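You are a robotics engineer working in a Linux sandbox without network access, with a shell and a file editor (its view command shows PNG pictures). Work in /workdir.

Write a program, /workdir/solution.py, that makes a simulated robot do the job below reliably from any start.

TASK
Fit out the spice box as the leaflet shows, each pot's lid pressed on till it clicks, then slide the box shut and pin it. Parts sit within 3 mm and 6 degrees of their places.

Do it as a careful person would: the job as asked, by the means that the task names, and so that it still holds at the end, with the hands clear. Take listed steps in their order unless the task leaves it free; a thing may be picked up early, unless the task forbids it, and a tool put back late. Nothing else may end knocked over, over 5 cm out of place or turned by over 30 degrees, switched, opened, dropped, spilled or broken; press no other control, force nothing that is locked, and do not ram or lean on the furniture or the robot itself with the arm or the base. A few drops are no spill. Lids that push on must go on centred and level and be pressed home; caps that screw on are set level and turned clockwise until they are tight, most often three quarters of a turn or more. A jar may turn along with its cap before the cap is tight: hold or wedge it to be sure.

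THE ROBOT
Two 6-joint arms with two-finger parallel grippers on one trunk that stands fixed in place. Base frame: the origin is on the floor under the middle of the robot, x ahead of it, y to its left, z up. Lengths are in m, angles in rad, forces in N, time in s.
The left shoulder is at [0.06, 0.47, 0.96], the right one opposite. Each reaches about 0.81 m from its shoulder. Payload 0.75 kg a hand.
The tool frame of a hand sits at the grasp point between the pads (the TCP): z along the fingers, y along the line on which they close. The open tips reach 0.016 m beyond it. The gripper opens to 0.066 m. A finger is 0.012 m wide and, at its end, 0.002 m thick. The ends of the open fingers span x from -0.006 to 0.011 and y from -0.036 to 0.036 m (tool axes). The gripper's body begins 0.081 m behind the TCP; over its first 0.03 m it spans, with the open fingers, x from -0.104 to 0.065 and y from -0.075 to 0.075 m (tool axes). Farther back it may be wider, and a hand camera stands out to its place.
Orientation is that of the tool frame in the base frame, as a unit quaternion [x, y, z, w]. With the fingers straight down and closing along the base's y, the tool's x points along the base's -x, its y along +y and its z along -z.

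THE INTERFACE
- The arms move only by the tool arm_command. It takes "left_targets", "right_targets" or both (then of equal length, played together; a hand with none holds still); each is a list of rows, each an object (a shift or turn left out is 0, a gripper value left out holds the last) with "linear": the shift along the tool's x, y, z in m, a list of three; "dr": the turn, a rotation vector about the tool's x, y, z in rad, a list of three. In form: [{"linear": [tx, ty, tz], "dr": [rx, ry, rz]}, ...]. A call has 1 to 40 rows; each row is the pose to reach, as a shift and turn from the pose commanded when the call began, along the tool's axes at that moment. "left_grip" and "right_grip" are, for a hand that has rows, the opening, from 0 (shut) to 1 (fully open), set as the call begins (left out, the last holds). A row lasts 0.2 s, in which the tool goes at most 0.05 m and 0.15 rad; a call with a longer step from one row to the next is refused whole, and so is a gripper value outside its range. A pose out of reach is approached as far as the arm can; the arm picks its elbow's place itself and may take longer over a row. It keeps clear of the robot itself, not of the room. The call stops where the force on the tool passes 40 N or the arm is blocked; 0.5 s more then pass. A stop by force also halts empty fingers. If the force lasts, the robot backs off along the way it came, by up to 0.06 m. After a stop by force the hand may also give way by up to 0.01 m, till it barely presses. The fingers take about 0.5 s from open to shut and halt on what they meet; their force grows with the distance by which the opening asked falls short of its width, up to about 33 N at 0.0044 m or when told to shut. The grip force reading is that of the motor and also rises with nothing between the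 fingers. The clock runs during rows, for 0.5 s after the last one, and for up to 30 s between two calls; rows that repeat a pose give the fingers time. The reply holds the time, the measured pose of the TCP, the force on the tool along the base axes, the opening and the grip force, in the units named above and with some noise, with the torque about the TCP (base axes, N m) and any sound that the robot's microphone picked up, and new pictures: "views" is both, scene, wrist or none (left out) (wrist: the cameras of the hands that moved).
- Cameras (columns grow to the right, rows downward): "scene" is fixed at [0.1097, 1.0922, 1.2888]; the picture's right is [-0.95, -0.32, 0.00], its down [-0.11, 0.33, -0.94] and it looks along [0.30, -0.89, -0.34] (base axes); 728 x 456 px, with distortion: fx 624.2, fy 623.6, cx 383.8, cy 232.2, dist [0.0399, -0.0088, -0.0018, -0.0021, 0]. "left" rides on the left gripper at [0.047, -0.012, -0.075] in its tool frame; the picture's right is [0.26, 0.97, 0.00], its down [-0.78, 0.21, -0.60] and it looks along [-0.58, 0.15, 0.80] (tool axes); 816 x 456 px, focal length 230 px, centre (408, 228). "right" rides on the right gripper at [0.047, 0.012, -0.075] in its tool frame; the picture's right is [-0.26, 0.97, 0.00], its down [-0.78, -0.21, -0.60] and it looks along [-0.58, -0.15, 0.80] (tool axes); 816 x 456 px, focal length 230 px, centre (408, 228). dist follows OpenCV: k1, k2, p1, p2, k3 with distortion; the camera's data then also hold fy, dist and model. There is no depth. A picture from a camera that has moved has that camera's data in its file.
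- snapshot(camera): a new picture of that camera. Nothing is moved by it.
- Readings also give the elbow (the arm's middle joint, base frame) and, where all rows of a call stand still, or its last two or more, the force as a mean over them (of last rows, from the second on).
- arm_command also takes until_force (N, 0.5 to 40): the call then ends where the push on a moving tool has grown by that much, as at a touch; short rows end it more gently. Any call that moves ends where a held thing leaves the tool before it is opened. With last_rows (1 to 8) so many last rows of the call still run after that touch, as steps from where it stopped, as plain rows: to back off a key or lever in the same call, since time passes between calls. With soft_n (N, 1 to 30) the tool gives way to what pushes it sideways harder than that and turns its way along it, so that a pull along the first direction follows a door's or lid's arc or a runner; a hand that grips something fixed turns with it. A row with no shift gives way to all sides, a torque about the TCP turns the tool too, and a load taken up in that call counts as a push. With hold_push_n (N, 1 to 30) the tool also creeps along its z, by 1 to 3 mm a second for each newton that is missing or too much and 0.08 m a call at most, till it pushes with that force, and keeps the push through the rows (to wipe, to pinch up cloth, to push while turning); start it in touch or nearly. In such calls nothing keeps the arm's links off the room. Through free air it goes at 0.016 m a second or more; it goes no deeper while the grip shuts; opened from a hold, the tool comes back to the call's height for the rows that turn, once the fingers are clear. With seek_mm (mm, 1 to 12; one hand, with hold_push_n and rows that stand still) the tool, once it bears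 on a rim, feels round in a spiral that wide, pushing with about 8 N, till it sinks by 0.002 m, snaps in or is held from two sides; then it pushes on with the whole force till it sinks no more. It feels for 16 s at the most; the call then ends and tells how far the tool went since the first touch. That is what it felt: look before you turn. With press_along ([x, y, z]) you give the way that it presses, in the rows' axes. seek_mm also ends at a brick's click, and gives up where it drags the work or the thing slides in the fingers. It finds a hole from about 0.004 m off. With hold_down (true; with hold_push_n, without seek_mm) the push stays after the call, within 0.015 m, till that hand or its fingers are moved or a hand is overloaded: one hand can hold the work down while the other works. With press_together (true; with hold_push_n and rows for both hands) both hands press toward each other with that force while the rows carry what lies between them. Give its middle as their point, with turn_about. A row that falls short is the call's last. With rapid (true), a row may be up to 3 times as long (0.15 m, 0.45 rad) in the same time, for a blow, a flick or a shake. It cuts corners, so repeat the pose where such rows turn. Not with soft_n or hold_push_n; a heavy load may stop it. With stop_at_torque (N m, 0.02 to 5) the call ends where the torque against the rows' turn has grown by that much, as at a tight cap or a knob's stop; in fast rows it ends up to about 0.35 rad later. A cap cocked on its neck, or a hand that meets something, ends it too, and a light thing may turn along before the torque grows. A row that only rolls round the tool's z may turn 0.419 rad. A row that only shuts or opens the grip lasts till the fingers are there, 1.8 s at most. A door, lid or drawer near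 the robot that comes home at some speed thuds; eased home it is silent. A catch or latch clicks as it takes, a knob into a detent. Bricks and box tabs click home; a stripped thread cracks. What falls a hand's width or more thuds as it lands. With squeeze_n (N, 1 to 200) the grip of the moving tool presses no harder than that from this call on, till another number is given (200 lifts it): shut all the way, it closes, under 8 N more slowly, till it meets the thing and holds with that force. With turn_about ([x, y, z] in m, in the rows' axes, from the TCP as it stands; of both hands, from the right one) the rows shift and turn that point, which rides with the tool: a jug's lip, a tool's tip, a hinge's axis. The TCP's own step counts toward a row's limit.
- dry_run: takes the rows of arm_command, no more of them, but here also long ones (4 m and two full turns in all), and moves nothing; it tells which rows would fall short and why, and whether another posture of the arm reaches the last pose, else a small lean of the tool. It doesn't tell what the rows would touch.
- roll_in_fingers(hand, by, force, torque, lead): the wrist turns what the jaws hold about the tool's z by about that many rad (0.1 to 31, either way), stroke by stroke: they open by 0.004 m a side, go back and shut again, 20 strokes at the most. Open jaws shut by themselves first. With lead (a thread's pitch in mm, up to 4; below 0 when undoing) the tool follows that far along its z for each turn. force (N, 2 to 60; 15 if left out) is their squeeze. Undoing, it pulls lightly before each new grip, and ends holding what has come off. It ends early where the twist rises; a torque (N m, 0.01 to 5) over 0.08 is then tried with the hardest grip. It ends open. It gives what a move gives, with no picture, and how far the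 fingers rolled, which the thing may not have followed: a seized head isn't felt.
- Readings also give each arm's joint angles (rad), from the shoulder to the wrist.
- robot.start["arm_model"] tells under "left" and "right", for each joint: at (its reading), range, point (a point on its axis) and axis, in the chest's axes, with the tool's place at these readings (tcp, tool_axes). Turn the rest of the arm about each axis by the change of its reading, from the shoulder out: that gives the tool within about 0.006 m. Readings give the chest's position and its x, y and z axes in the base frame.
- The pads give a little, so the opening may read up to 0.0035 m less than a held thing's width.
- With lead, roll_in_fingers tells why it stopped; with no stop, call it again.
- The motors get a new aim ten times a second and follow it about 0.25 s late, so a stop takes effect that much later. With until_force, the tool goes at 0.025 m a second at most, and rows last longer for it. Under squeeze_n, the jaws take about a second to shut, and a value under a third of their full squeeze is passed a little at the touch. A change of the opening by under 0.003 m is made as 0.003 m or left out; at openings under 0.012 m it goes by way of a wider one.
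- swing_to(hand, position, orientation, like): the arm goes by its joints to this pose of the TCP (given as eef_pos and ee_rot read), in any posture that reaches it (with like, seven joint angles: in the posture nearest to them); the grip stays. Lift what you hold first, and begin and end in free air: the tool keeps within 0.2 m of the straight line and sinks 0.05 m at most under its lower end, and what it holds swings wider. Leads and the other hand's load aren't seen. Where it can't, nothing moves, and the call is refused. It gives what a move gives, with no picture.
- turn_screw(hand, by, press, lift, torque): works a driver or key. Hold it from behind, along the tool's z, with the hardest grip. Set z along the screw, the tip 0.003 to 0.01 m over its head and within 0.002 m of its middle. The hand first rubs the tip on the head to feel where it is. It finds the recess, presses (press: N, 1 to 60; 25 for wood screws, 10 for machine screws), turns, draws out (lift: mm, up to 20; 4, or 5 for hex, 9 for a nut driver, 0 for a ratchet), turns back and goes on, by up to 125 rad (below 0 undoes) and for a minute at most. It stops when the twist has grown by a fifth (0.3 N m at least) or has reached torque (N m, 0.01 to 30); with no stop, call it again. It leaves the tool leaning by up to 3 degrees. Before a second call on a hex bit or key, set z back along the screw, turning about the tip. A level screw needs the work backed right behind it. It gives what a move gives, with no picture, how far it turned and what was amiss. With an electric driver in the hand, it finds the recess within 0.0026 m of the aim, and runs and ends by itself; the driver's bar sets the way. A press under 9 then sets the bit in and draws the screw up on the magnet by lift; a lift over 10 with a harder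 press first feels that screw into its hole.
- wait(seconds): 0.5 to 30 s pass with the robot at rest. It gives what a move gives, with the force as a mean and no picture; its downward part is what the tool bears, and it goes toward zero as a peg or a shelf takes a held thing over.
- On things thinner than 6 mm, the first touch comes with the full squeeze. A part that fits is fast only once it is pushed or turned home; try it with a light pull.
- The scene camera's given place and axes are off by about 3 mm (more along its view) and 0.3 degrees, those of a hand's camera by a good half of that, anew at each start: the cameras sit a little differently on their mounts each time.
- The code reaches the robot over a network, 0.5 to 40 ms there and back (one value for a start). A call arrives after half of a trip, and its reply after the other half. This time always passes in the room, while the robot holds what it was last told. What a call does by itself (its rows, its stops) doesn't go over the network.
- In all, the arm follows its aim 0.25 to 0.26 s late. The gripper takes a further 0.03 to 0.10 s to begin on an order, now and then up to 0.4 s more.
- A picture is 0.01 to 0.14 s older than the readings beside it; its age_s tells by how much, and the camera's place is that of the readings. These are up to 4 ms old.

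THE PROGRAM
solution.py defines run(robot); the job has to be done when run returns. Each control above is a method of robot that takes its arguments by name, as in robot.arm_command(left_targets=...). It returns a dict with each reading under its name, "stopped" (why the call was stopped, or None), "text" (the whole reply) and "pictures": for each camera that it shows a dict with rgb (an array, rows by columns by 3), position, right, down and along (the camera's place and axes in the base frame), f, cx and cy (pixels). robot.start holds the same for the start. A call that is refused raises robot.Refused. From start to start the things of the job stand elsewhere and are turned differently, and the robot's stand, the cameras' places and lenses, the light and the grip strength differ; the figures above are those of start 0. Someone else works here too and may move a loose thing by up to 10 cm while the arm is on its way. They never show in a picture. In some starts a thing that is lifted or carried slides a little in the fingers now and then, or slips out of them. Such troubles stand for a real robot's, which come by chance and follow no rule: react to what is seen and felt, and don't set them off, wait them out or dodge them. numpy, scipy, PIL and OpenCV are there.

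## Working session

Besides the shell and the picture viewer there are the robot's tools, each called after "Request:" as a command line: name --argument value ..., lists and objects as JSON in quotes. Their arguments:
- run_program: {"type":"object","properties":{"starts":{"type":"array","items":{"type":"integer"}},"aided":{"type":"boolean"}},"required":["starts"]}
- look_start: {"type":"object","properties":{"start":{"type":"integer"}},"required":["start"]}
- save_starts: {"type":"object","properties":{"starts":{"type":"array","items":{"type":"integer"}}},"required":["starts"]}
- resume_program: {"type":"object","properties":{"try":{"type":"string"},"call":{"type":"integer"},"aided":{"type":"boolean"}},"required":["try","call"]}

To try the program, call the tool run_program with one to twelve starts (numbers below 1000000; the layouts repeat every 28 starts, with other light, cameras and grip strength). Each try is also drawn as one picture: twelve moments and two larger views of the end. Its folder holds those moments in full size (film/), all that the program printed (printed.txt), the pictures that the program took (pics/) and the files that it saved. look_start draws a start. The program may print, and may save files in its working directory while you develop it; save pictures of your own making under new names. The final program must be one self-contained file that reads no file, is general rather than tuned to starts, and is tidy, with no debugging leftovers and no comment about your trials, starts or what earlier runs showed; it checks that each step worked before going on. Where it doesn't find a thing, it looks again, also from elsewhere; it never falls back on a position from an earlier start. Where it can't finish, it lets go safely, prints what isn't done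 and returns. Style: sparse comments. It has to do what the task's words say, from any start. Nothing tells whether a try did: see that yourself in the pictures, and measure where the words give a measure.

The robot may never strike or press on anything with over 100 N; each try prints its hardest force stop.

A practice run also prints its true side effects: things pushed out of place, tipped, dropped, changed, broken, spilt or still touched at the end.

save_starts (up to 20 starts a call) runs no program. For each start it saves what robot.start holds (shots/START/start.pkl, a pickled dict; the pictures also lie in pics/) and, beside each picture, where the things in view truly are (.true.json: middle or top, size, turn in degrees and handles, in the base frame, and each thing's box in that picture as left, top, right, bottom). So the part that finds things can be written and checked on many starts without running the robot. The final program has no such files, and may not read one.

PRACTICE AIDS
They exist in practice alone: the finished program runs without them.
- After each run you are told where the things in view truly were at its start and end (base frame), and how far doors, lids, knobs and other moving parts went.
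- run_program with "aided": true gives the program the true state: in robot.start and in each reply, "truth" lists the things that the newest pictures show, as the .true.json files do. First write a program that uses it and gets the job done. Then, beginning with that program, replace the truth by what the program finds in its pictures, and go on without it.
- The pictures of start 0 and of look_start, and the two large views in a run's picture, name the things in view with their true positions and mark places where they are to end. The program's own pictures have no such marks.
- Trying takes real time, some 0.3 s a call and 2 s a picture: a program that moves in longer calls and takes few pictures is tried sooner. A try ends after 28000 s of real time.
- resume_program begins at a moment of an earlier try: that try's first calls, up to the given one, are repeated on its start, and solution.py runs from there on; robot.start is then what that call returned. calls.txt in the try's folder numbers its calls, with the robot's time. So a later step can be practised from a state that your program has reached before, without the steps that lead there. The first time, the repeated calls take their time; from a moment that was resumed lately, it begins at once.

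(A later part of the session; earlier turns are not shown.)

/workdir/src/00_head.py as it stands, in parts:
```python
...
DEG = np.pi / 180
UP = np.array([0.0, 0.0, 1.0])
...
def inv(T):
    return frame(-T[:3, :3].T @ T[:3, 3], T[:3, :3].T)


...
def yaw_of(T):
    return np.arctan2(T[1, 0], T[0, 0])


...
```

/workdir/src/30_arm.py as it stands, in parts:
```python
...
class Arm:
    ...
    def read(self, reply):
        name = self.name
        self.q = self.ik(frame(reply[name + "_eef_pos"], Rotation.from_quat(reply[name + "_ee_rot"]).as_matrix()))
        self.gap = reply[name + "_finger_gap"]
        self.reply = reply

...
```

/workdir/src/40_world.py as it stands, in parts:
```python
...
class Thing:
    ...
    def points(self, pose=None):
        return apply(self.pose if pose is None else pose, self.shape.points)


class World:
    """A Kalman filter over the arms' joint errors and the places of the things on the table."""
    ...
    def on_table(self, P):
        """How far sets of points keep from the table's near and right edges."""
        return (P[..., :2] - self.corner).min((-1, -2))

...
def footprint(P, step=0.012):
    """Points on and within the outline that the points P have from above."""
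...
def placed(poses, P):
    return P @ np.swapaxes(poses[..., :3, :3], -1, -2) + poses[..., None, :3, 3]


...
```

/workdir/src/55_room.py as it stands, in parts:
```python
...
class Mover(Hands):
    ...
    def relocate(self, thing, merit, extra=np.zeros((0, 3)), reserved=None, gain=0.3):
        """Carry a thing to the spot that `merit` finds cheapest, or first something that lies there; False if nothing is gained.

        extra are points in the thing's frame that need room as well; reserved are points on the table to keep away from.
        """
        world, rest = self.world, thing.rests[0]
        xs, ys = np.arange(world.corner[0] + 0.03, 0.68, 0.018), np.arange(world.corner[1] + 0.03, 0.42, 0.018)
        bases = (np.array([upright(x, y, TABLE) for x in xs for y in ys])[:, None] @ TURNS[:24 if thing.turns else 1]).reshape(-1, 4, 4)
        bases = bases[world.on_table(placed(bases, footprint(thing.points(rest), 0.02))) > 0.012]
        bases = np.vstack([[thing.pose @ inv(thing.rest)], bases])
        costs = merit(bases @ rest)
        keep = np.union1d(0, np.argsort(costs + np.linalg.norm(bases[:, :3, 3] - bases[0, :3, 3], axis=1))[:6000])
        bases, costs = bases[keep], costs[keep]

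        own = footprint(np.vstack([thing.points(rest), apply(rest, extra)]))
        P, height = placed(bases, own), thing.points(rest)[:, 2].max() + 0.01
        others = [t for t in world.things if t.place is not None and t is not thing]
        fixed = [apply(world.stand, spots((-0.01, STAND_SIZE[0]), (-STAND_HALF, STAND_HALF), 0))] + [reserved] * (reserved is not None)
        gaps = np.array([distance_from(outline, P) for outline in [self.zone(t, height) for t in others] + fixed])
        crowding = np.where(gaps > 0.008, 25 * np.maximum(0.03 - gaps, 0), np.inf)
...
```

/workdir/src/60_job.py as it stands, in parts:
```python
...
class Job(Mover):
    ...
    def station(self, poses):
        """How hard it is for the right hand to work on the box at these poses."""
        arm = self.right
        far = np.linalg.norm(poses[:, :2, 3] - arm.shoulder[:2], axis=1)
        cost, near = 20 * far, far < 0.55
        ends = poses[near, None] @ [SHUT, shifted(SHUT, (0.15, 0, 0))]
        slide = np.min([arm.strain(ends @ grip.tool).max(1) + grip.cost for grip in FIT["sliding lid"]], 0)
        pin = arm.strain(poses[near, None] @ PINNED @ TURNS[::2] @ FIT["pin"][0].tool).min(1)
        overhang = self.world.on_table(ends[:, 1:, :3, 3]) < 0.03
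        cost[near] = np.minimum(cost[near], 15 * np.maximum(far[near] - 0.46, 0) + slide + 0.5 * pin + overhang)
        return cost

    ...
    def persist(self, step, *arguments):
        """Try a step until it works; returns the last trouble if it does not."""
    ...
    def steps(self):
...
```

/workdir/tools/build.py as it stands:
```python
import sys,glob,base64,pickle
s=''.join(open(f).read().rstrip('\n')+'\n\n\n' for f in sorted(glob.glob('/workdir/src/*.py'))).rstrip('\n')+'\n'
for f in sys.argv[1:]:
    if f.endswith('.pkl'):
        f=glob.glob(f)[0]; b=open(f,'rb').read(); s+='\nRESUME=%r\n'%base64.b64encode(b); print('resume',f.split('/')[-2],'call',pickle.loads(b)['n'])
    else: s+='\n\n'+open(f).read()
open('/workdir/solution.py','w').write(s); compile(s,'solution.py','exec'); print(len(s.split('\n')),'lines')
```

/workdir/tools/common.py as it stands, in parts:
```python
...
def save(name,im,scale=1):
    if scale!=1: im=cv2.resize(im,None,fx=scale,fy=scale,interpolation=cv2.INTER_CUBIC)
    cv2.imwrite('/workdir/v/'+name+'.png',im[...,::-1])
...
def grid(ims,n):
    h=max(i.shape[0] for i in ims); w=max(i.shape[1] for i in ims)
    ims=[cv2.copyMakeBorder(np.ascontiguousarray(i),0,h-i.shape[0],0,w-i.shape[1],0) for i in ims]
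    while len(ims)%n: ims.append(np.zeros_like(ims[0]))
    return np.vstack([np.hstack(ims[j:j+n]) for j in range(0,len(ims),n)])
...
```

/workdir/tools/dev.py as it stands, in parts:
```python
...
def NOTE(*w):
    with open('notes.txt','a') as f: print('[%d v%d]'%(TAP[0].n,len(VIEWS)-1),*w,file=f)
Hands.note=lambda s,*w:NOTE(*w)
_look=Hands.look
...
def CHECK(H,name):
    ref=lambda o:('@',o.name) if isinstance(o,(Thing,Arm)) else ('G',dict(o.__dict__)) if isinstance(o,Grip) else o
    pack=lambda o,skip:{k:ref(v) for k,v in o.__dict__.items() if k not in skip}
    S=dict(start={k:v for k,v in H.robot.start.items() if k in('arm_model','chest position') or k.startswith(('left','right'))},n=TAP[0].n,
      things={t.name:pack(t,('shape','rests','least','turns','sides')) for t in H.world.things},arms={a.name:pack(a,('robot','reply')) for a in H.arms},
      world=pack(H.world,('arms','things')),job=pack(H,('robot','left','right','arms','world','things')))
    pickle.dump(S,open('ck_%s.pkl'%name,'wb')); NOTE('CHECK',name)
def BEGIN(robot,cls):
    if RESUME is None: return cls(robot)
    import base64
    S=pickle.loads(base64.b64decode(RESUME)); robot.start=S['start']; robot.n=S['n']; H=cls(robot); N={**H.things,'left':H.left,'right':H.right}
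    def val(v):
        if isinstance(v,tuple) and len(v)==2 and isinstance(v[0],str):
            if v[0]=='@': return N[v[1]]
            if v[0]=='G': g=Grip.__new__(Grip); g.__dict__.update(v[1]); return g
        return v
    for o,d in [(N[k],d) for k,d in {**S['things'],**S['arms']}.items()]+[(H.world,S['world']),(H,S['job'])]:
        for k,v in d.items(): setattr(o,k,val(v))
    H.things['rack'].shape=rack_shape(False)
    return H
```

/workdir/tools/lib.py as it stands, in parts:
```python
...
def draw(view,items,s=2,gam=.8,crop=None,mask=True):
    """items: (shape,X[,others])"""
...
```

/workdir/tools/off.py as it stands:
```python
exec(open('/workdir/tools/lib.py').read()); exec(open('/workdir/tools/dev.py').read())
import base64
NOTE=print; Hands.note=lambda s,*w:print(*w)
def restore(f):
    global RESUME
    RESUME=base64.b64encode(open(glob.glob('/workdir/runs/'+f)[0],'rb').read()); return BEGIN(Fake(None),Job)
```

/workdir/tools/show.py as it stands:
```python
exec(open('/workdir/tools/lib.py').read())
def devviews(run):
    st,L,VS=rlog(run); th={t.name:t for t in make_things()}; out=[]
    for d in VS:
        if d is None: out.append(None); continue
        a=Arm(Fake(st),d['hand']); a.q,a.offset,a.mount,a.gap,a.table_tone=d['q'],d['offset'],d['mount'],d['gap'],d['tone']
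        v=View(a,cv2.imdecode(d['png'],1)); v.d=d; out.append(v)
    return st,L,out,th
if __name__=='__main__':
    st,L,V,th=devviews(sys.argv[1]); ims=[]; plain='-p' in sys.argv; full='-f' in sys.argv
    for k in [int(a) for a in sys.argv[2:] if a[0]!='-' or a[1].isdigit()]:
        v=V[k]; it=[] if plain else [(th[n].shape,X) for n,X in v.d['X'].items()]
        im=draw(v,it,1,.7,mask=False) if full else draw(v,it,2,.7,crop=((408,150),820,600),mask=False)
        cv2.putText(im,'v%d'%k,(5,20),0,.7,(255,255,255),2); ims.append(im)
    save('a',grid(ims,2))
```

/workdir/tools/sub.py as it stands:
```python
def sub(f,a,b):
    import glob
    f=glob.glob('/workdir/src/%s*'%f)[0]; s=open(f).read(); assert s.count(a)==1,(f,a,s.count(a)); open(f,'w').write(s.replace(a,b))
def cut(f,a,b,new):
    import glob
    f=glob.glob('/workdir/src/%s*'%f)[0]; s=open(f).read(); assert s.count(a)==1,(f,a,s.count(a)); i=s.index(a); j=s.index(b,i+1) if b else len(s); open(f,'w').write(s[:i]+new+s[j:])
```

```bash
cd /workdir; export OMP_NUM_THREADS=1 OPENBLAS_NUM_THREADS=1; python3 - <<'E'
exec(open('/workdir/tools/sub.py').read())
sub('55','''        bases = bases[world.on_table(placed(bases, footprint(thing.points(rest), 0.02))) > 0.012]
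        bases = np.vstack([[thing.pose @ inv(thing.rest)], bases])
        costs = merit(bases @ rest)
''','''        inside = world.on_table(placed(bases, footprint(thing.points(rest), 0.02)))
        bases = np.vstack([[thing.pose @ inv(thing.rest)], bases[inside > 0.012]])
        costs = merit(bases @ rest) + np.r_[0, (5 if thing.turns else 15) * np.maximum(0.06 - inside[inside > 0.012], 0)]
''')
sub('60','''+ slide + 0.5 * pin + overhang)
        return cost''','''+ slide + 0.5 * pin + overhang)
        return cost + 4 * np.maximum(-0.3 - poses[:, 1, 3], 0)''')
s=open('/workdir/tools/dev.py').read()
s=s.replace("Hands.note=lambda s,*w:NOTE(*w)","Hands.note=World.note=lambda s,*w:NOTE(*w)")
s=s.replace("('G',dict(o.__dict__)) if isinstance(o,Grip) else o","('G',dict(o.__dict__)) if isinstance(o,Grip) else None if isinstance(o,tuple) else o")
s=s.replace("pack(a,('robot','reply'))","pack(a,('robot',))|{'reply':{k:v for k,v in a.reply.items() if k not in('pictures','arm_model')}}")
open('/workdir/tools/dev.py','w').write(s)
E
cat > whole.py <<'E'
@tapped
def run(robot):
    job=BEGIN(robot,Job); steps=job.steps(); first=getattr(job,'at',0)
    for k,(name,*step) in list(enumerate(steps))[first:]:
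        job.at=k; NOTE('=====',name); CHECK(job,'%02d'%k)
        trouble=job.persist(*step)
        if trouble:
            print('GAVE UP',name,trouble); break
    job.persist(job.withdraw)
    print('troubles:',[l.split('TROUBLE')[1].strip() for l in open('notes.txt') if 'TROUBLE' in l])
E
sed -i "s/    H.things\['rack'\].shape=rack_shape(False)/    if H.at: H.things['rack'].shape=rack_shape(False)/" tools/dev.py
python3 tools/build.py tools/dev.py whole.py
```

```text
1707 lines
```

Request:
run_program --starts '[56,65]'

```text
start 56: the program ran to its end; ended at 369 s after 206 calls; force stops 0; side effects: none; picture: runs/016_start56/film.png
truly, at the start (base frame, m): spice box middle [0.467, -0.235, 0.774], turned 3.0 degrees; slotted divider middle [0.585, -0.35, 0.765], turned -90.0 degrees; slotted divider middle [0.625, -0.35, 0.765], turned -90.0 degrees; red spice pot middle [0.462, -0.081, 0.756], turned 21.0 degrees; yellow spice pot middle [0.508, 0.197, 0.756], turned -118.0 degrees; green spice pot middle [0.701, 0.268, 0.756], turned 33.0 degrees; blue spice pot middle [0.574, -0.082, 0.756], turned -138.0 degrees; sliding lid middle [0.459, -0.459, 0.749], turned -163.0 degrees; locking pin middle [0.647, -0.118, 0.747], turned 153.0 degrees; red pot lid middle [0.393, 0.209, 0.751], turned -176.0 degrees; yellow pot lid middle [0.555, 0.111, 0.751], turned 56.0 degrees; green pot lid middle [0.437, 0.112, 0.751], turned 103.0 degrees; blue pot lid middle [0.456, 0.022, 0.751], turned -163.0 degrees
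truly, at the end (base frame, m): spice box middle [0.447, -0.303, 0.774], turned -75.0 degrees; slotted divider middle [0.446, -0.301, 0.765], turned -75.0 degrees; slotted divider middle [0.606, -0.349, 0.76], turned -91.0 degrees; red spice pot middle [0.462, -0.081, 0.756], turned 21.0 degrees; yellow spice pot middle [0.508, 0.197, 0.756], turned -118.0 degrees; green spice pot middle [0.701, 0.268, 0.756], turned 33.0 degrees; blue spice pot middle [0.574, -0.082, 0.756], turned -138.0 degrees; sliding lid middle [0.459, -0.459, 0.749], turned -163.0 degrees; locking pin middle [0.647, -0.118, 0.747], turned 153.0 degrees; red pot lid middle [0.393, 0.209, 0.751], turned -176.0 degrees; green pot lid middle [0.437, 0.112, 0.751], turned 103.0 degrees; blue pot lid middle [0.456, 0.022, 0.751], turned -163.0 degrees
GAVE UP fit the upper divider the fingers did not close on the upper divider as they should
troubles: ['the upper divider does not go down', 'the fingers did not close on the upper divider as they should', 'the fingers did not close on the upper divider as they should', 'the fingers did not close on the upper divider as they should', 'the fingers did not close on the upper divider as they should', 'the fingers did not close on the upper divider as they should']

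start 65: the program ran to its end; ended at 852 s after 429 calls; force stops 0; side effects: none; picture: runs/016_start65/film.png
truly, at the start (base frame, m): spice box middle [0.457, -0.225, 0.774], turned 103.0 degrees; slotted divider middle [0.585, -0.35, 0.765], turned -90.0 degrees; slotted divider middle [0.625, -0.35, 0.765], turned -90.0 degrees; red spice pot middle [0.46, 0.032, 0.756], turned 39.0 degrees; yellow spice pot middle [0.73, 0.17, 0.756], turned 107.0 degrees; green spice pot middle [0.573, 0.027, 0.756], turned -109.0 degrees; blue spice pot middle [0.431, -0.058, 0.756], turned -113.0 degrees; sliding lid middle [0.464, -0.468, 0.749], turned -68.0 degrees; locking pin middle [0.633, -0.248, 0.747], turned -52.0 degrees; red pot lid middle [0.485, 0.287, 0.751], turned -152.0 degrees; yellow pot lid middle [0.631, -0.089, 0.751], turned 38.0 degrees; green pot lid middle [0.564, 0.108, 0.751], turned -13.0 degrees; blue pot lid middle [0.432, 0.198, 0.751], turned -96.0 degrees; leaflet middle [0.811, -0.123, 0.873], turned -94.0 degrees
truly, at the end (base frame, m): spice box middle [0.585, -0.328, 0.792], turned 25.0 degrees; slotted divider middle [0.583, -0.33, 0.783], turned -155.0 degrees; slotted divider middle [0.676, -0.33, 0.799], turned -155.0 degrees; red spice pot middle [0.46, 0.032, 0.756], turned 39.0 degrees; yellow spice pot middle [0.73, 0.17, 0.756], turned 107.0 degrees; green spice pot middle [0.573, 0.027, 0.756], turned -109.0 degrees; blue spice pot middle [0.431, -0.058, 0.756], turned -113.0 degrees; sliding lid middle [0.464, -0.468, 0.749], turned -68.0 degrees; red pot lid middle [0.485, 0.287, 0.751], turned -152.0 degrees; yellow pot lid middle [0.631, -0.089, 0.751], turned 38.0 degrees; green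 pot lid middle [0.564, 0.108, 0.751], turned -13.0 degrees; blue pot lid middle [0.432, 0.198, 0.751], turned -96.0 degrees
GAVE UP fit the upper divider the upper divider is nowhere to be seen
troubles: ['the upper divider does not go down', 'the upper divider does not go down', 'the upper divider does not go down', 'the upper divider could not be brought over the box', 'the box is nowhere to be seen', 'the upper divider is nowhere to be seen']
```

```bash
cd /workdir; cut -c1-170 runs/016_start56/notes.txt | head -90; echo; cut -c1-170 runs/016_start65/notes.txt | grep -v feel | head -90
```

```text
[0 v-1] ===== find the parts
[0 v-1] CHECK 00
[51 v25] ===== fit the lower divider
[51 v25] CHECK 01
[51 v25] relocate box present inf ('right', np.float64(0.05), 0.0, array([  450.,  -302., -1309.]), 'total 2.40')
[53 v26] take box False [0. 0. 0. 0. 0. 0.]
[56 v27] relocate box present inf ('right', np.float64(0.04), 0.0, array([  450.,  -302., -1309.]), 'total 2.49')
[58 v28] take box True [0.1 0.5 0.  0.  0.  0.6]
[60 v29] take box True [0.2 0.6 0.  0.  0.  0.6]
[61 v29] err [ 0.3 -0.3  0.8  0.2  0.4 -1.9]
[62 v29] gap 8.5 [ 0.3 -0.1  1.1 -1.2  1.7 -1.9]
[64 v30] feel box q 0.77 0.77 seen 0.33 gap 8.5 [ -0.4  -0.3  -0.4 -11.1  -2.2  -1.6]
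[66 v31] feel box q 0.74 0.74 seen 0.33 gap 8.5 [ -0.   -0.2  -0.4 -13.5  -4.8  -3.5]
[73 v31] fetch lower divider (np.float64(0.45), 0.2)
[75 v32] take lower divider True [-0.  -0.6  0.   0.   0.   0.3]
[80 v33] take lower divider True [ 0.1 -0.7  0.   0.   0.   0.7]
[81 v33] err [ 0.6 -0.1 -0.9  0.8  1.1 -2.1]
[82 v33] gap 2.8 [ 0.6 -0.1 -0.4 -0.7 -0.3 -2.1]
[84 v34] feel lower divider q 0.85 0.85 seen 0.35 gap 2.8 [-0.1 -0.1 -0.2  1.1  5.6 -0.5]
[86 v35] feel lower divider q 0.90 0.90 seen 0.35 gap 2.8 [-0.1 -0.1 -0.4 -1.1  5.1  0.1]
[88 v36] feel lower divider q 0.89 0.90 seen 0.35 gap 2.8 [-0.1 -0.1 -0.5 -2.2  4.7  0.9]
[88 v36] rel 0.07 [-0.6  0.3 69.6  1.7 -2.5  0.7] True
[90 v37] feel lower divider q 0.90 0.90 seen 0.35 gap 2.8 [-0.1 -0.1 -0.5 -3.   6.  -0.1]
[90 v37] rel 0.045 [-0.1  0.7 44.6  0.9  0.5 -0.7] True
[92 v38] feel lower divider q 0.89 0.91 seen 0.35 gap 2.8 [-0.  -0.  -0.6 -1.3  5.2  0.2]
[92 v38] rel 0.03 [ 0.2  0.4 29.5 -0.8 -0.2 -1. ] True
[94 v39] feel lower divider q 0.85 0.90 seen 0.35 gap 2.8 [ 0.4 -0.  -0.7 -2.3 19.9  2.1]
[94 v39] rel 0.01 [-1.  -0.3  9.8  1.7 16.8 -2.8] True
[95 v39] push 2 [ 0.3  0.5 -0.9  9.   6.   2.8]
[97 v40] feel lower divider q 0.86 0.91 seen 0.35 gap 2.8 [ 0.2 -0.  -0.8 -2.1 12.6  1. ]
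[97 v40] pressed [-0.3  0.5  1.9  3.4 -4.  -1.8]
[100 v41] locate lower divider q 0.87 seen 0.74 like 0.56 [-0.2  0.1  0.1  2.6  0.7  2. ]
[100 v41] confirm lower divider [ 0.5 -0.6  2. ]
[100 v41] ===== fit the upper divider
[100 v41] CHECK 02
[101 v41] fetch upper divider (np.float64(0.96), 0.2)
[104 v42] take upper divider True [-0.1  0.3  0.   0.   0.  -0.6]
[108 v43] take upper divider True [-0.2  0.4  0.   0.   0.  -1. ]
[113 v43] err [ 0.3  1.   3.3  2.6 -0.8  2.5]
[114 v43] gap 2.8 [ 1.   1.   1.9  2.6 -3.6  2.4]
[116 v44] feel upper divider q 0.97 0.98 seen 0.37 gap 2.8 [-0.   0.2 -0.4 -3.1 11.8  2. ]
[118 v45] feel upper divider q 0.95 0.96 seen 0.37 gap 2.8 [-0.2  0.2 -0.6  1.5 16.7  5.3]
[120 v46] feel upper divider q 0.95 0.97 seen 0.37 gap 2.8 [-0.2  0.2 -0.6  1.3 17.1  5. ]
[120 v46] rel 0.07 [-0.3 -0.3 70.1  2.1 -2.5  5.8] True
[122 v47] feel upper divider q 0.95 0.97 seen 0.37 gap 2.8 [-0.2  0.2 -0.7  1.4 18.8  4.4]
[122 v47] rel 0.045 [ 0.2 -0.4 45.2  0.8 -4.9  0.1] True
[124 v48] feel upper divider q 0.94 0.96 seen 0.37 gap 2.8 [-0.3  0.3 -0.7  1.5 19.2  4.4]
[124 v48] rel 0.03 [-0.  -0.6 30.7  1.4 -2.6  0.4] True
[126 v49] feel upper divider q 0.87 0.98 seen 0.38 gap 2.8 [ -0.3   0.5  -1.6 135.1  16.9   2.2]
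[126 v49] rel 0.01 [  0.1   4.4  11.7 134.7  -0.4   2.7] True
[127 v49] push 2 [-0.6  0.8 -4.9  9.9  8.6 -6.8]
[129 v50] feel upper divider q 0.96 0.97 seen 0.36 gap 3.4 [ -0.3   0.8  -0.1 -12.2  17.5   5.1]
[129 v50] pressed [ -0.5   0.4   5.1  -4.2 -11.3   2.2]
[130 v50] push 6 [-1.1  0.2 -2.2  1.4  0.7 -5.5]
[131 v50] push 12 [ -1.    0.1  -2.2  10.9   8.3 -12.9]
[133 v51] feel upper divider q 0.96 0.98 seen 0.36 gap 3.4 [ -0.3   0.7  -0.2 -11.9  21.7   6.6]
[133 v51] pressed [-1.   0.7  2.6  4.9 -0.1  1.5]
[133 v51] TROUBLE the upper divider does not go down
[135 v52] feel upper divider q 0.97 0.97 seen 0.37 gap 2.8 [-0.1  0.1 -0.4  1.4 10.1 -1.1]
[137 v53] feel upper divider q 0.99 0.99 seen 0.38 gap 2.8 [-0.  -0.   0.   3.8  1.4 -3.3]
[141 v53] fetch upper divider (np.float64(0.99), 0.2)
[143 v54] take upper divider True [-0.4  0.7  0.   0.   0.  -9.1]
[149 v55] take upper divider False [-0.4  0.8  0.   0.   0.  -9.8]
[151 v55] err [-0.4  0.2  0.5 -0.   1.7 -0.6]
[152 v55] gap 0.0 [-0.7 -0.2  0.7 -1.4  3.2 -0.6]
[153 v55] TROUBLE the fingers did not close on the upper divider as they should
[154 v55] fetch upper divider (np.float64(0.97), 0.2)
[156 v56] take upper divider True [-0.1  0.2  0.   0.   0.   0.3]
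[160 v57] take upper divider False [-0.2  0.2  0.   0.   0.   0.1]
[165 v57] err [ 1.3  0.8 -1.7  2.8 -7.  -0.3]
[166 v57] gap 0.0 [ 0.9  0.6 -1.4  1.3 -8.4 -0.3]
[167 v57] TROUBLE the fingers did not close on the upper divider as they should
[168 v57] fetch upper divider (np.float64(0.97), 0.2)
[170 v58] take upper divider True [-0.  -0.   0.   0.   0.   0.3]
[172 v59] take upper divider False [-0.   0.   0.   0.   0.   0.1]
[177 v59] err [-0.8  0.7  0.9  1.5  2.9 -2.8]
[178 v59] gap 0.0 [-0.4  1.3  2.2  2.9  1.5 -5.6]
[179 v59] TROUBLE the fingers did not close on the upper divider as they should
[180 v59] fetch upper divider (np.float64(0.97), 0.2)
[182 v60] take upper divider True [-0.   0.1  0.   0.   0.  -0.1]
[188 v61] take upper divider False [-0.   0.1  0.   0.   0.  -0.3]
[192 v61] err [-0.5  0.4  0.  -0.6  4.2  2.8]
[193 v61] gap 0.0 [-1.6  0.8 -0.1  2.3  7.   5.7]
[194 v61] TROUBLE the fingers did not close on the upper divider as they should
[195 v61] fetch upper divider (np.float64(0.97), 0.2)
[197 v62] take upper divider True [-0.   0.   0.   0.   0.  -0.1]
[199 v63] take upper divider False [-0.1  0.   0.   0.   0.  -0.1]
[202 v63] err [-0.4 -0.6 -1.   1.7  4.1  2.8]
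[203 v63] gap 0.0 [-0.6 -0.9 -1.8  0.3  5.5  5.6]
[204 v63] TROUBLE the fingers did not close on the upper divider as they should

[0 v-1] ===== find the parts
[0 v-1] CHECK 00
[51 v25] ===== fit the lower divider
[51 v25] CHECK 01
[51 v25] relocate box present inf ('right', np.float64(0.01), 0.0, array([ 434. , -274. , 1570.8]), 'total 1.04')
[53 v26] take box True [ 0.1 -0.1  0.   0.   0.   0.1]
[55 v27] take box True [ 0.1 -0.1  0.   0.   0.   0.3]
[60 v27] err [-2.5  0.1 -0.4 -2.5  6.8  2.9]
[61 v27] gap 8.6 [-3.  -0.  -0.6 -2.6  8.8  0.9]
[70 v29] fetch lower divider (np.float64(0.44), 0.2)
[72 v30] take lower divider True [-0.  -0.3  0.   0.   0.  -0.5]
[76 v31] take lower divider True [ 0.1 -0.3  0.   0.   0.  -0.8]
[77 v31] err [-0.  -0.5 -0.3  1.8  5.6  5.8]
[78 v31] gap 2.9 [ 0.5 -0.7  0.5 -1.6  0.2 -4.2]
[86 v34] rel 0.07 [-0.2  0.2 67.8 -0.7  3.9  3.1] True
[90 v35] rel 0.045 [  0.2   0.7  44.3   5.9 -19.7  -3.9] True
[92 v36] rel 0.03 [-0.3  0.1 30.3 -1.3 -3.9  2.8] True
[94 v37] rel 0.01 [-1.2  1.   7.5  1.  11.7 -2.1] True
[95 v37] push 2 [ 1.1  0.1 -0.1  4.6 -2.   3.7]
[97 v38] pressed [-0.6  1.   0.4  6.2 -7.1  1.4]
[100 v39] locate lower divider q 0.90 seen 0.47 like 0.83 [ 0.  -0.   0.1  2.6  0.5 -4.2]
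[100 v39] confirm lower divider [-0.6  0.9  0.5]
[100 v39] ===== fit the upper divider
[100 v39] CHECK 02
[101 v39] fetch upper divider (np.float64(0.92), 0.2)
[104 v40] take upper divider True [-0.1  0.3  0.   0.   0.  -1. ]
[107 v41] take upper divider True [-0.1  0.2  0.   0.   0.  -1.2]
[112 v41] err [ 1.1 -0.3 -1.1 -0.9 -6.  -0.2]
[113 v41] gap 2.9 [-0.  -1.  -1.3 -4.7  1.3 -0.2]
[123 v44] rel 0.07 [ 0.8 -0.3 67.5 -3.3  1.5 -0.6] True
[127 v45] rel 0.045 [-0.3 -0.3 42.7 -6.   2.3 -4.7] True
[133 v46] rel 0.03 [-1.3 -0.6 29.6 -0.3  6.1  3.4] True
[135 v47] rel 0.01 [ -0.8   3.6  12.4 112.7   3.5   3.8] True
[136 v47] push 2 [-0.5  0.5 -2.4  8.1  2.5 -6.4]
[138 v48] pressed [ -0.4   0.3   3.4  -7.7 -11.4   2.6]
[139 v48] push 6 [-1.   0.6 -2.7  1.4  2.3 -3.5]
[140 v48] push 12 [-0.9  0.6 -2.5  4.  10.4 -6.9]
[142 v49] pressed [-0.6  0.8  3.   2.7 -0.5  3.9]
[142 v49] TROUBLE the upper divider does not go down
[150 v51] fetch upper divider (np.float64(0.96), 0.2)
[152 v52] take upper divider True [0.6 2.9 0.  0.  0.  4. ]
[158 v53] take upper divider True [0.8 3.2 0.  0.  0.  4.7]
[159 v53] err [ 0.2  0.2 -0.4  1.9 -1.4 -0.3]
[160 v53] gap 2.9 [ 0.1  0.4  0.9  2.1  1.5 -1.6]
[178 v62] locate lower divider q 0.74 seen 0.89 like 1.00 [ 0.9 -0.2 -0.1 -6.2  3.   7.1]
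[182 v64] rel 0.07 [-0.   0.4 70.1 -3.7  0.5  5.9] True
[184 v65] rel 0.045 [-0.7 -0.  44.8 -0.5 23.3 -5.8] True
[187 v66] rel 0.03 [ 0.  -0.1 30.5 -2.  -0.3  1.5] True
[189 v67] rel 0.01 [ -1.1   4.2  12.2 105.2  30.2   0.5] True
[190 v67] push 2 [-0.3  1.3 -2.7 13.6 -5.3 -0.3]
[192 v68] pressed [ -0.2   0.9   3.1   2.6 -10.2   0.9]
[193 v68] push 6 [-0.3  1.  -2.4  2.4  3.4 -4.2]
[194 v68] push 12 [-0.3  1.  -2.3  8.4  2.3 -8.1]
[196 v69] pressed [-0.6  0.8  2.7  3.   0.3  0.3]
[196 v69] TROUBLE the upper divider does not go down
[204 v71] relocate box present inf ('right', np.float64(0.03), 0.0, array([ 434. , -274. , 1570.8]), 'total 1.03')
[206 v72] take box True [ 0.2 -0.2  0.   0.   0.  -1.4]
[212 v73] take box True [ 0.3 -0.2  0.   0.   0.  -2.4]
[213 v73] err [ 0.6 -0.4 -0.1 -0.7 -1.4 -2.2]
[214 v73] gap 8.6 [ 0.5 -0.4  0.1 -2.1  1.   6.1]
[225 v75] fetch upper divider (np.float64(0.91), 0.2)
[227 v76] take upper divider True [-0.  -0.4  0.   0.   0.  -2.4]
[233 v77] take upper divider True [-0.  -0.4  0.   0.   0.  -3.4]
[238 v77] err [ 0.3 -0.5 -0.4 -2.5  0.3 -0.1]
[239 v77] gap 2.9 [ 0.4 -0.5 -0.8 -2.5  0.3 -0.1]
[246 v80] rel 0.07 [ 0.8  0.2 67.7 -2.4  3.   4.1] True
[252 v81] rel 0.045 [ 0.5  1.7 43.7 -0.3 -3.9  7. ] True
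[257 v82] rel 0.03 [ 0.3 -0.3 28.7 -2.5  0.3 -2.2] True
[261 v83] rel 0.01 [ -0.4   4.    9.6 113.1  20.7  -0.5] True
[262 v83] push 2 [-0.3  0.5 -3.5  9.7  4.1 -4.4]
[264 v84] pressed [-0.4  0.5  3.9 -4.2 -7.2  1.9]
[265 v84] push 6 [-0.6  0.5 -3.   2.5  0.7 -5.3]
[266 v84] push 12 [-0.5  0.5 -2.8  2.9  6.7 -4.9]
[268 v85] pressed [-0.6  0.6  3.3 -0.5  1.4  1.1]
[268 v85] TROUBLE the upper divider does not go down
[276 v87] fetch upper divider (np.float64(0.98), 0.2)
[278 v88] take upper divider True [  0.6   4.6   0.    0.    0.  -14.5]
[284 v89] take upper divider True [  0.6   4.7   0.    0.    0.  -15.3]
[289 v89] err [-1.4  0.2 -2.9  0.5  0.8 -6.2]
[290 v89] gap 2.9 [-3.5 -0.7 -3.  -2.8 13.8 -4.7]
[316 v102] locate lower divider q 0.75 seen 0.69 like 1.00 [ 0.1 -0.3  0.1 -7.9  2.5 -5.2]
[328 v108] TROUBLE the upper divider could not be brought over the box
[342 v113] relocate box present inf ('right', np.float64(0.0), 0.0, array([ 452. , -274. , 1832.6]), 'total 0.50')
[344 v114] take box False [-0.  -0.1  0.   0.   0.   0.1]
[375 v128] TROUBLE the box is nowhere to be seen
[380 v130] locate lower divider q 0.80 seen 0.65 like 0.99 [-0.7 -0.5  0.1 -3.3  0.4  0.2]
[428 v152] TROUBLE the upper divider is nowhere to be seen
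[429 v152] real 600 s
```

```bash
cd /workdir; export OMP_NUM_THREADS=1 OPENBLAS_NUM_THREADS=1; python3 tools/show.py 016_start56 26 41 49 51
```

```text
(no output)
```

View /workdir/v/a.png

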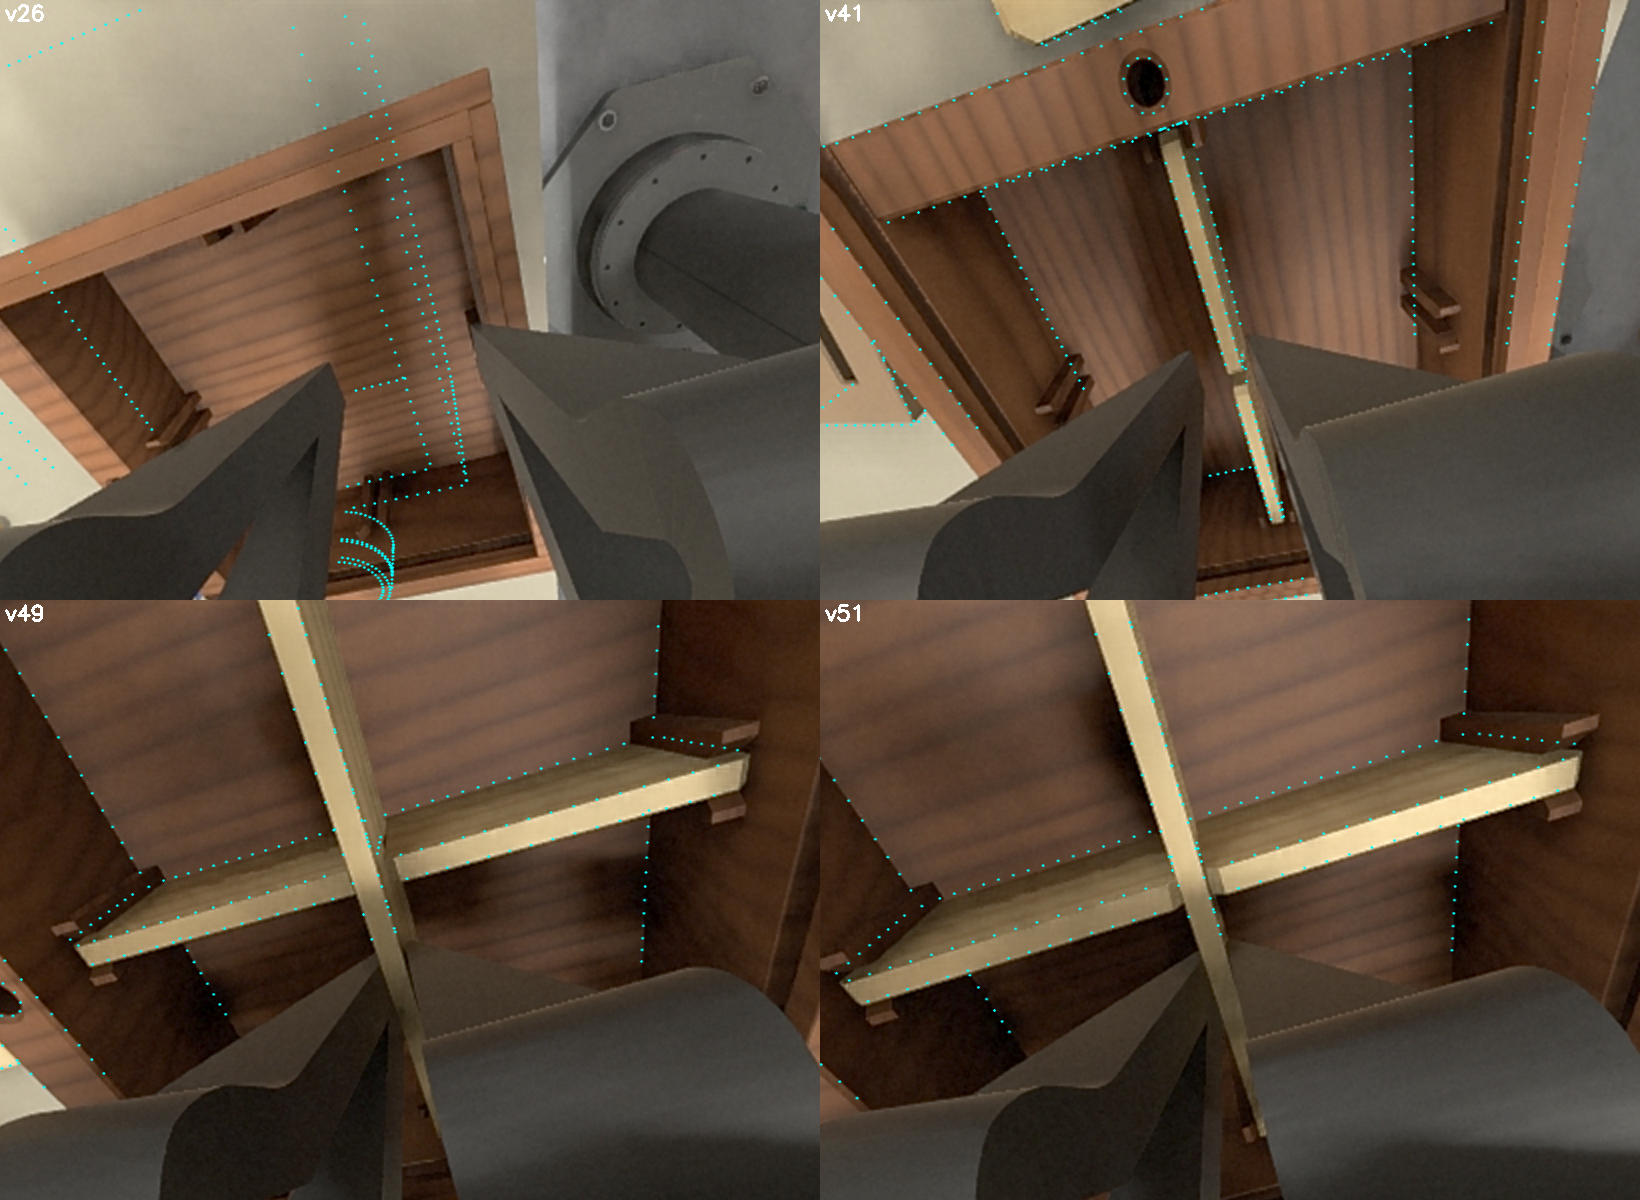

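```bash
cd /workdir; export OMP_NUM_THREADS=1 OPENBLAS_NUM_THREADS=1; grep -l "upper" runs/01[0-3]*/notes.txt; grep -h -A1 "upper" runs/01[0-3]*/notes.txt | cut -c1-150 | tail -24; cat > t.py <<'E'
exec(open('/workdir/tools/show.py').read().split("if __name__")[0])
st,L,V,th=devviews('016_start65')
ims=[]
for k in (49,69):
    v=V[k]; ims.append(draw(v,[],4,.7,crop=((370,140),820,600),mask=False))
for k in (52,53,73,74):
    v=V[k]; ims.append(draw(v,[(th[n].shape,X) for n,X in v.d['X'].items()],2,.7,crop=((408,150),820,600),mask=False))
save('a',grid(ims,2))
E
python3 t.py
```

```text
runs/010_start30/notes.txt
[79 v35] take upper divider ['box', 'rack', 'upper divider'] [-0.4  0.8  0.   0.   0.  -1. ]
[82 v36] take upper divider ['rack', 'upper divider'] [-0.5  1.   0.   0.   0.  -1.5]
[87 v36] err [ 1.1  1.1  2.6  6.  -1.9 -1.5]
--
[90 v37] feel upper divider q 0.98 seen 0.41 [-0.4  0.2 -0.1 -1.1  2.9 -0.9]
[92 v38] feel upper divider q 0.97 seen 0.41 [-0.   0.  -0.3  3.9  6.3  1.8]
[92 v38] rel [ 0.1 -1.  86.2  2.9 -7.   2.5] True [11.5, 4.6, -1.5]
[96 v39] feel upper divider q 0.97 seen 0.41 [-0.1  0.1 -0.1  0.9  6.  -0.2]
[96 v39] rel [ 0.8  0.3 68.5  2.5 -8.6  2.2] True [2.1, 1.3, 1.9]
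[99 v40] feel upper divider q 0.96 seen 0.44 [  0.   -0.1  -0.2   0.6 -23.9   2.9]
[99 v40] rel [-1.1 -0.5 44.1 -2.3 23.8 -2.6] True [1.2, 1.3, 5.7]
[101 v41] feel upper divider q 0.96 seen 0.45 [ 0.3 -0.  -0.3 -1.4 -6.6 -0.7]
[101 v41] rel [-0.8 -0.1 29.6 -2.5  9.  -0.2] False [-6.1, -1.4, 0.9]
[103 v42] feel upper divider q 0.92 seen 0.44 [ 0.3  0.1 -0.3  1.3 -3.6 -0.3]
[103 v42] rel [-0.7 -0.1 15.4  0.8  6.1 -0.9] False [-9.2, -4.9, 2.3]
[105 v43] feel upper divider q 0.98 seen 0.42 [  0.    0.1  -0.2 116.    3.8  -4.8]
[105 v43] rel [ -1.9   3.6   3.  114.9   5.    3.9] False [-4.9, -1.4, 5.8]
[107 v44] feel upper divider q 0.93 seen 0.47 [ -0.1   0.6  -0.  -10.3  13.7   5.3]
[107 v44] rel [-1.7  0.5  2.9 -8.9 -7.3 -0.3]
[110 v45] CHECK upper
[112 v46] real 160 s
```

View /workdir/v/a.png

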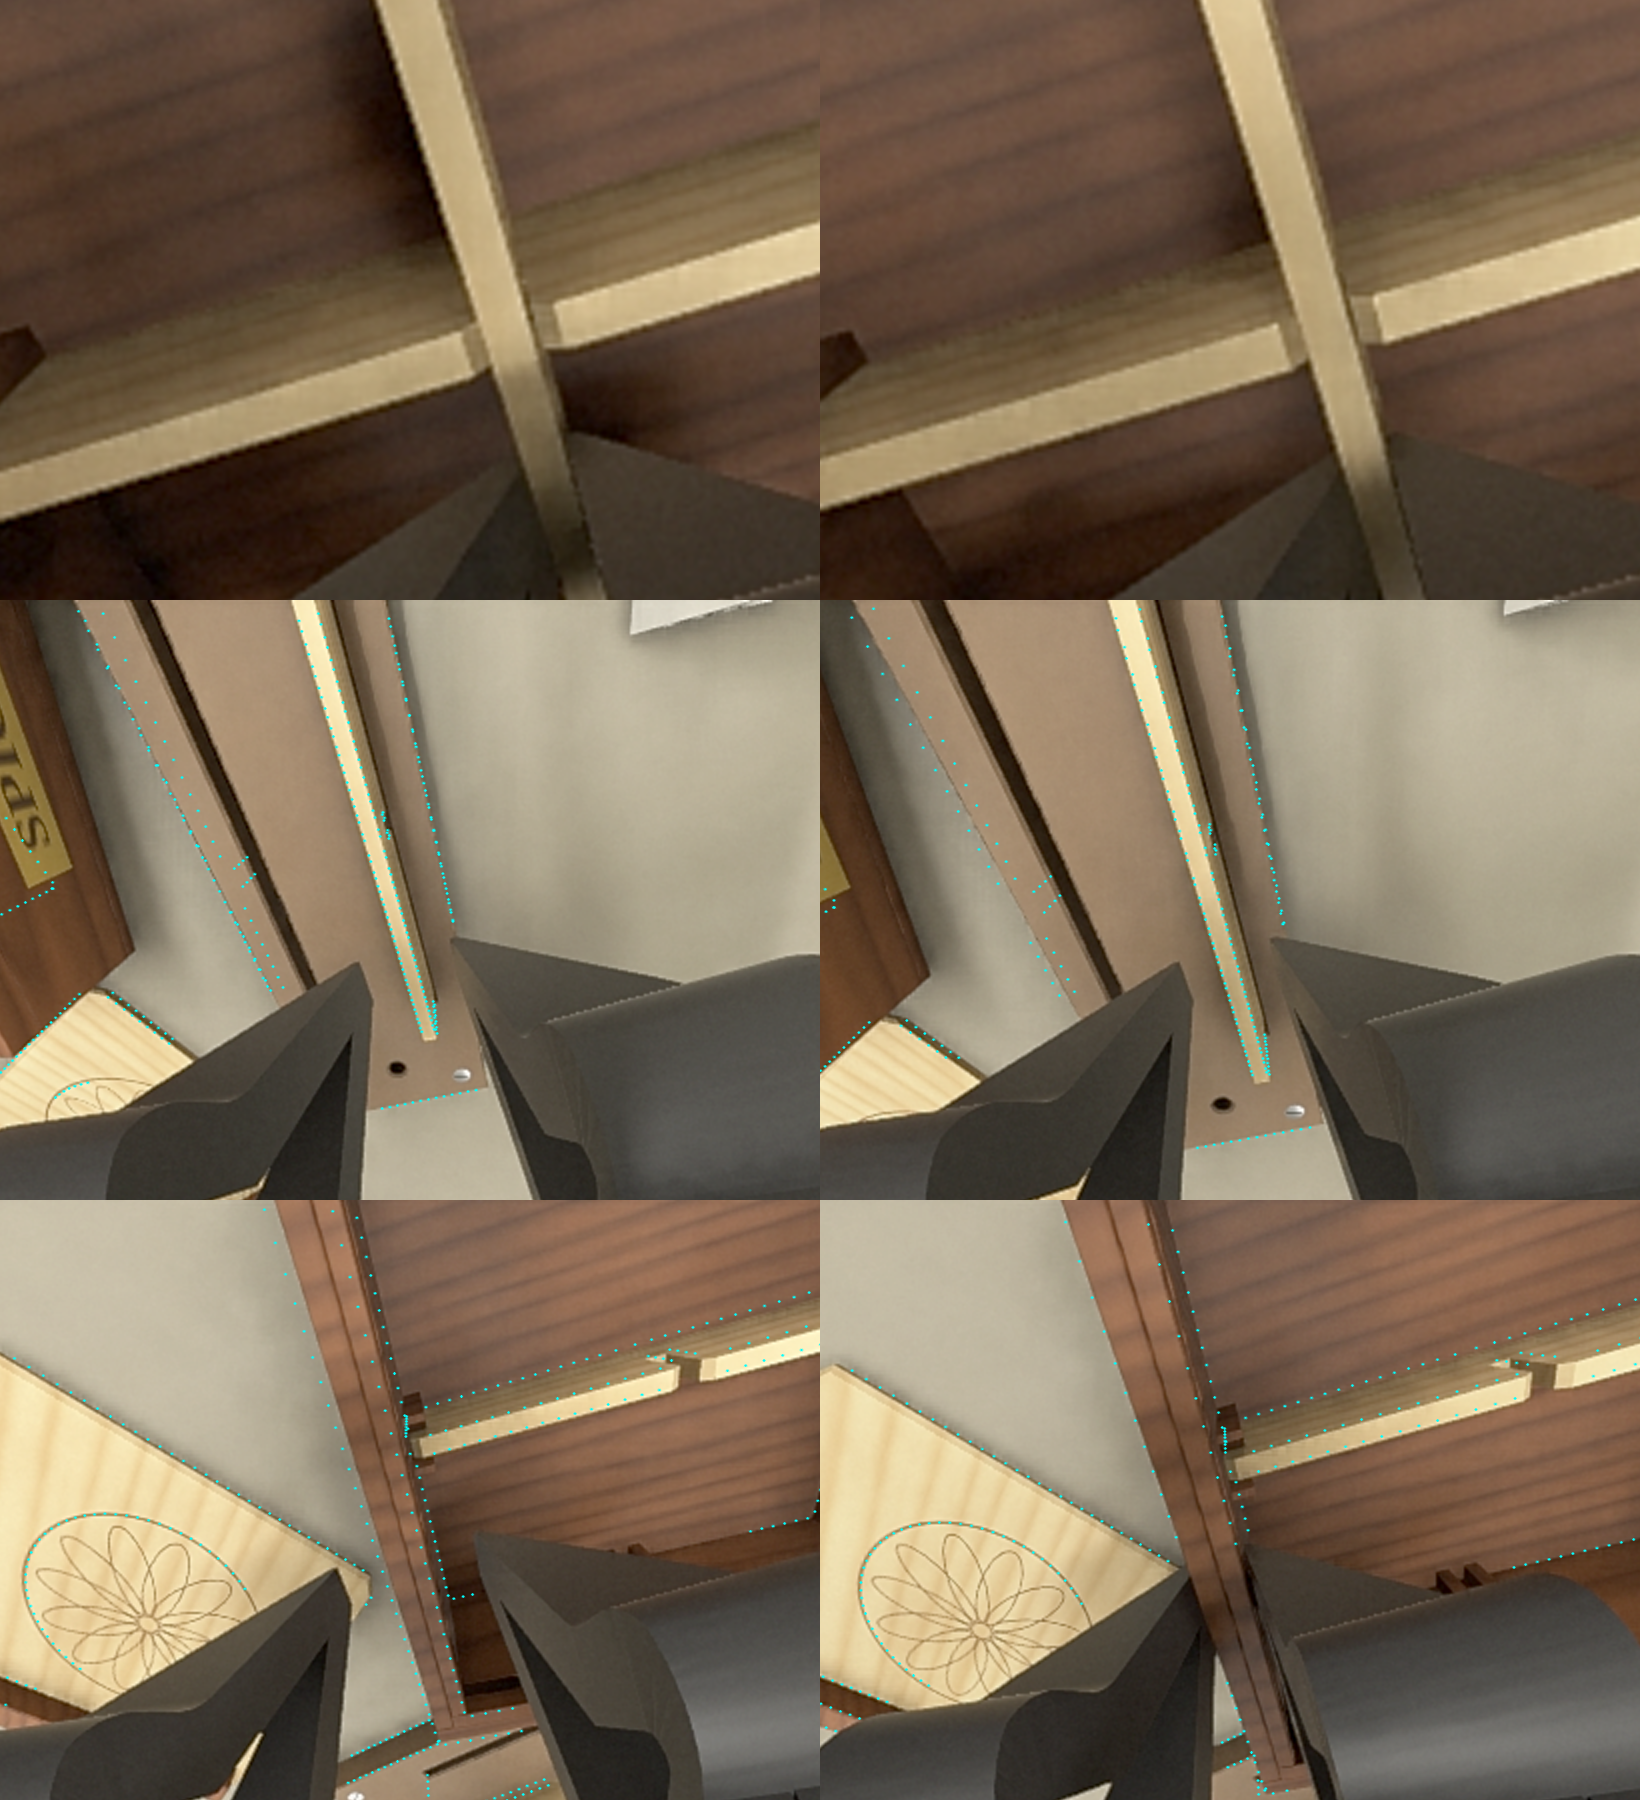

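```bash
cd /workdir; export OMP_NUM_THREADS=1 OPENBLAS_NUM_THREADS=1; cat > t.py <<'E'
exec(open('/workdir/tools/off.py').read())
for r in ('016_start56','016_start65'):
    J=restore(r+'/ck_01.pkl'); w=J.world; print(w.corner,w.stand[:2,3],yaw_of(w.stand)/DEG)
    for t in w.things: print('  ',t.name,t.known and t.place*(1000,1000,1/DEG),t.trust)
E
python3 t.py; python3 tools/show.py 016_start56 53 54 55 6
```

```text
[ 0.3 -0.6] [ 0.7 -0.1] -3.0
   box [ 465.6 -234.     3.2] 3
   rack [ 602.6 -349.1    0.1] 3
   sliding lid [ 457.  -458.9 -162.6] 3
   red pot [460.1 -80.    0. ] 3
   yellow pot [505.4 197.8   0. ] 3
   green pot [698.2 269.6   0. ] 3
   blue pot [571.3 -81.1   0. ] 3
   red pot lid [391.  209.9   0. ] 3
   yellow pot lid [552.4 111.7   0. ] 3
   green pot lid [434.4 112.8   0. ] 3
   blue pot lid [453.3  22.6   0. ] 2
   pin [ 641.9 -116.1   63.6] 3
   lower divider [ 582.6 -349.1   90.1] 3
   upper divider [ 622.6 -349.1   90.1] 3
[ 0.4 -0.6] [ 0.7 -0.1] -4.5
   box [ 456.8 -231.   102.1] 3
   rack [ 602.7 -357.9   -0.8] 3
   sliding lid [ 459.4 -474.3  -68.4] 3
   red pot [464.   26.6   0. ] 3
   yellow pot [735. 161.   0.] 3
   green pot [576.3  20.2   0. ] 3
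   blue pot [433.  -63.1   0. ] 3
   red pot lid [491.9 281.6   0. ] 3
   yellow pot lid [631.4 -96.9   0. ] 3
   green pot lid [568.  101.5   0. ] 3
   blue pot lid [438.1 193.4   0. ] 3
   pin [ 631.6 -256.5 -142.4] 3
   lower divider [ 582.7 -357.6   89.2] 3
   upper divider [ 622.7 -358.2   89.2] 3
```

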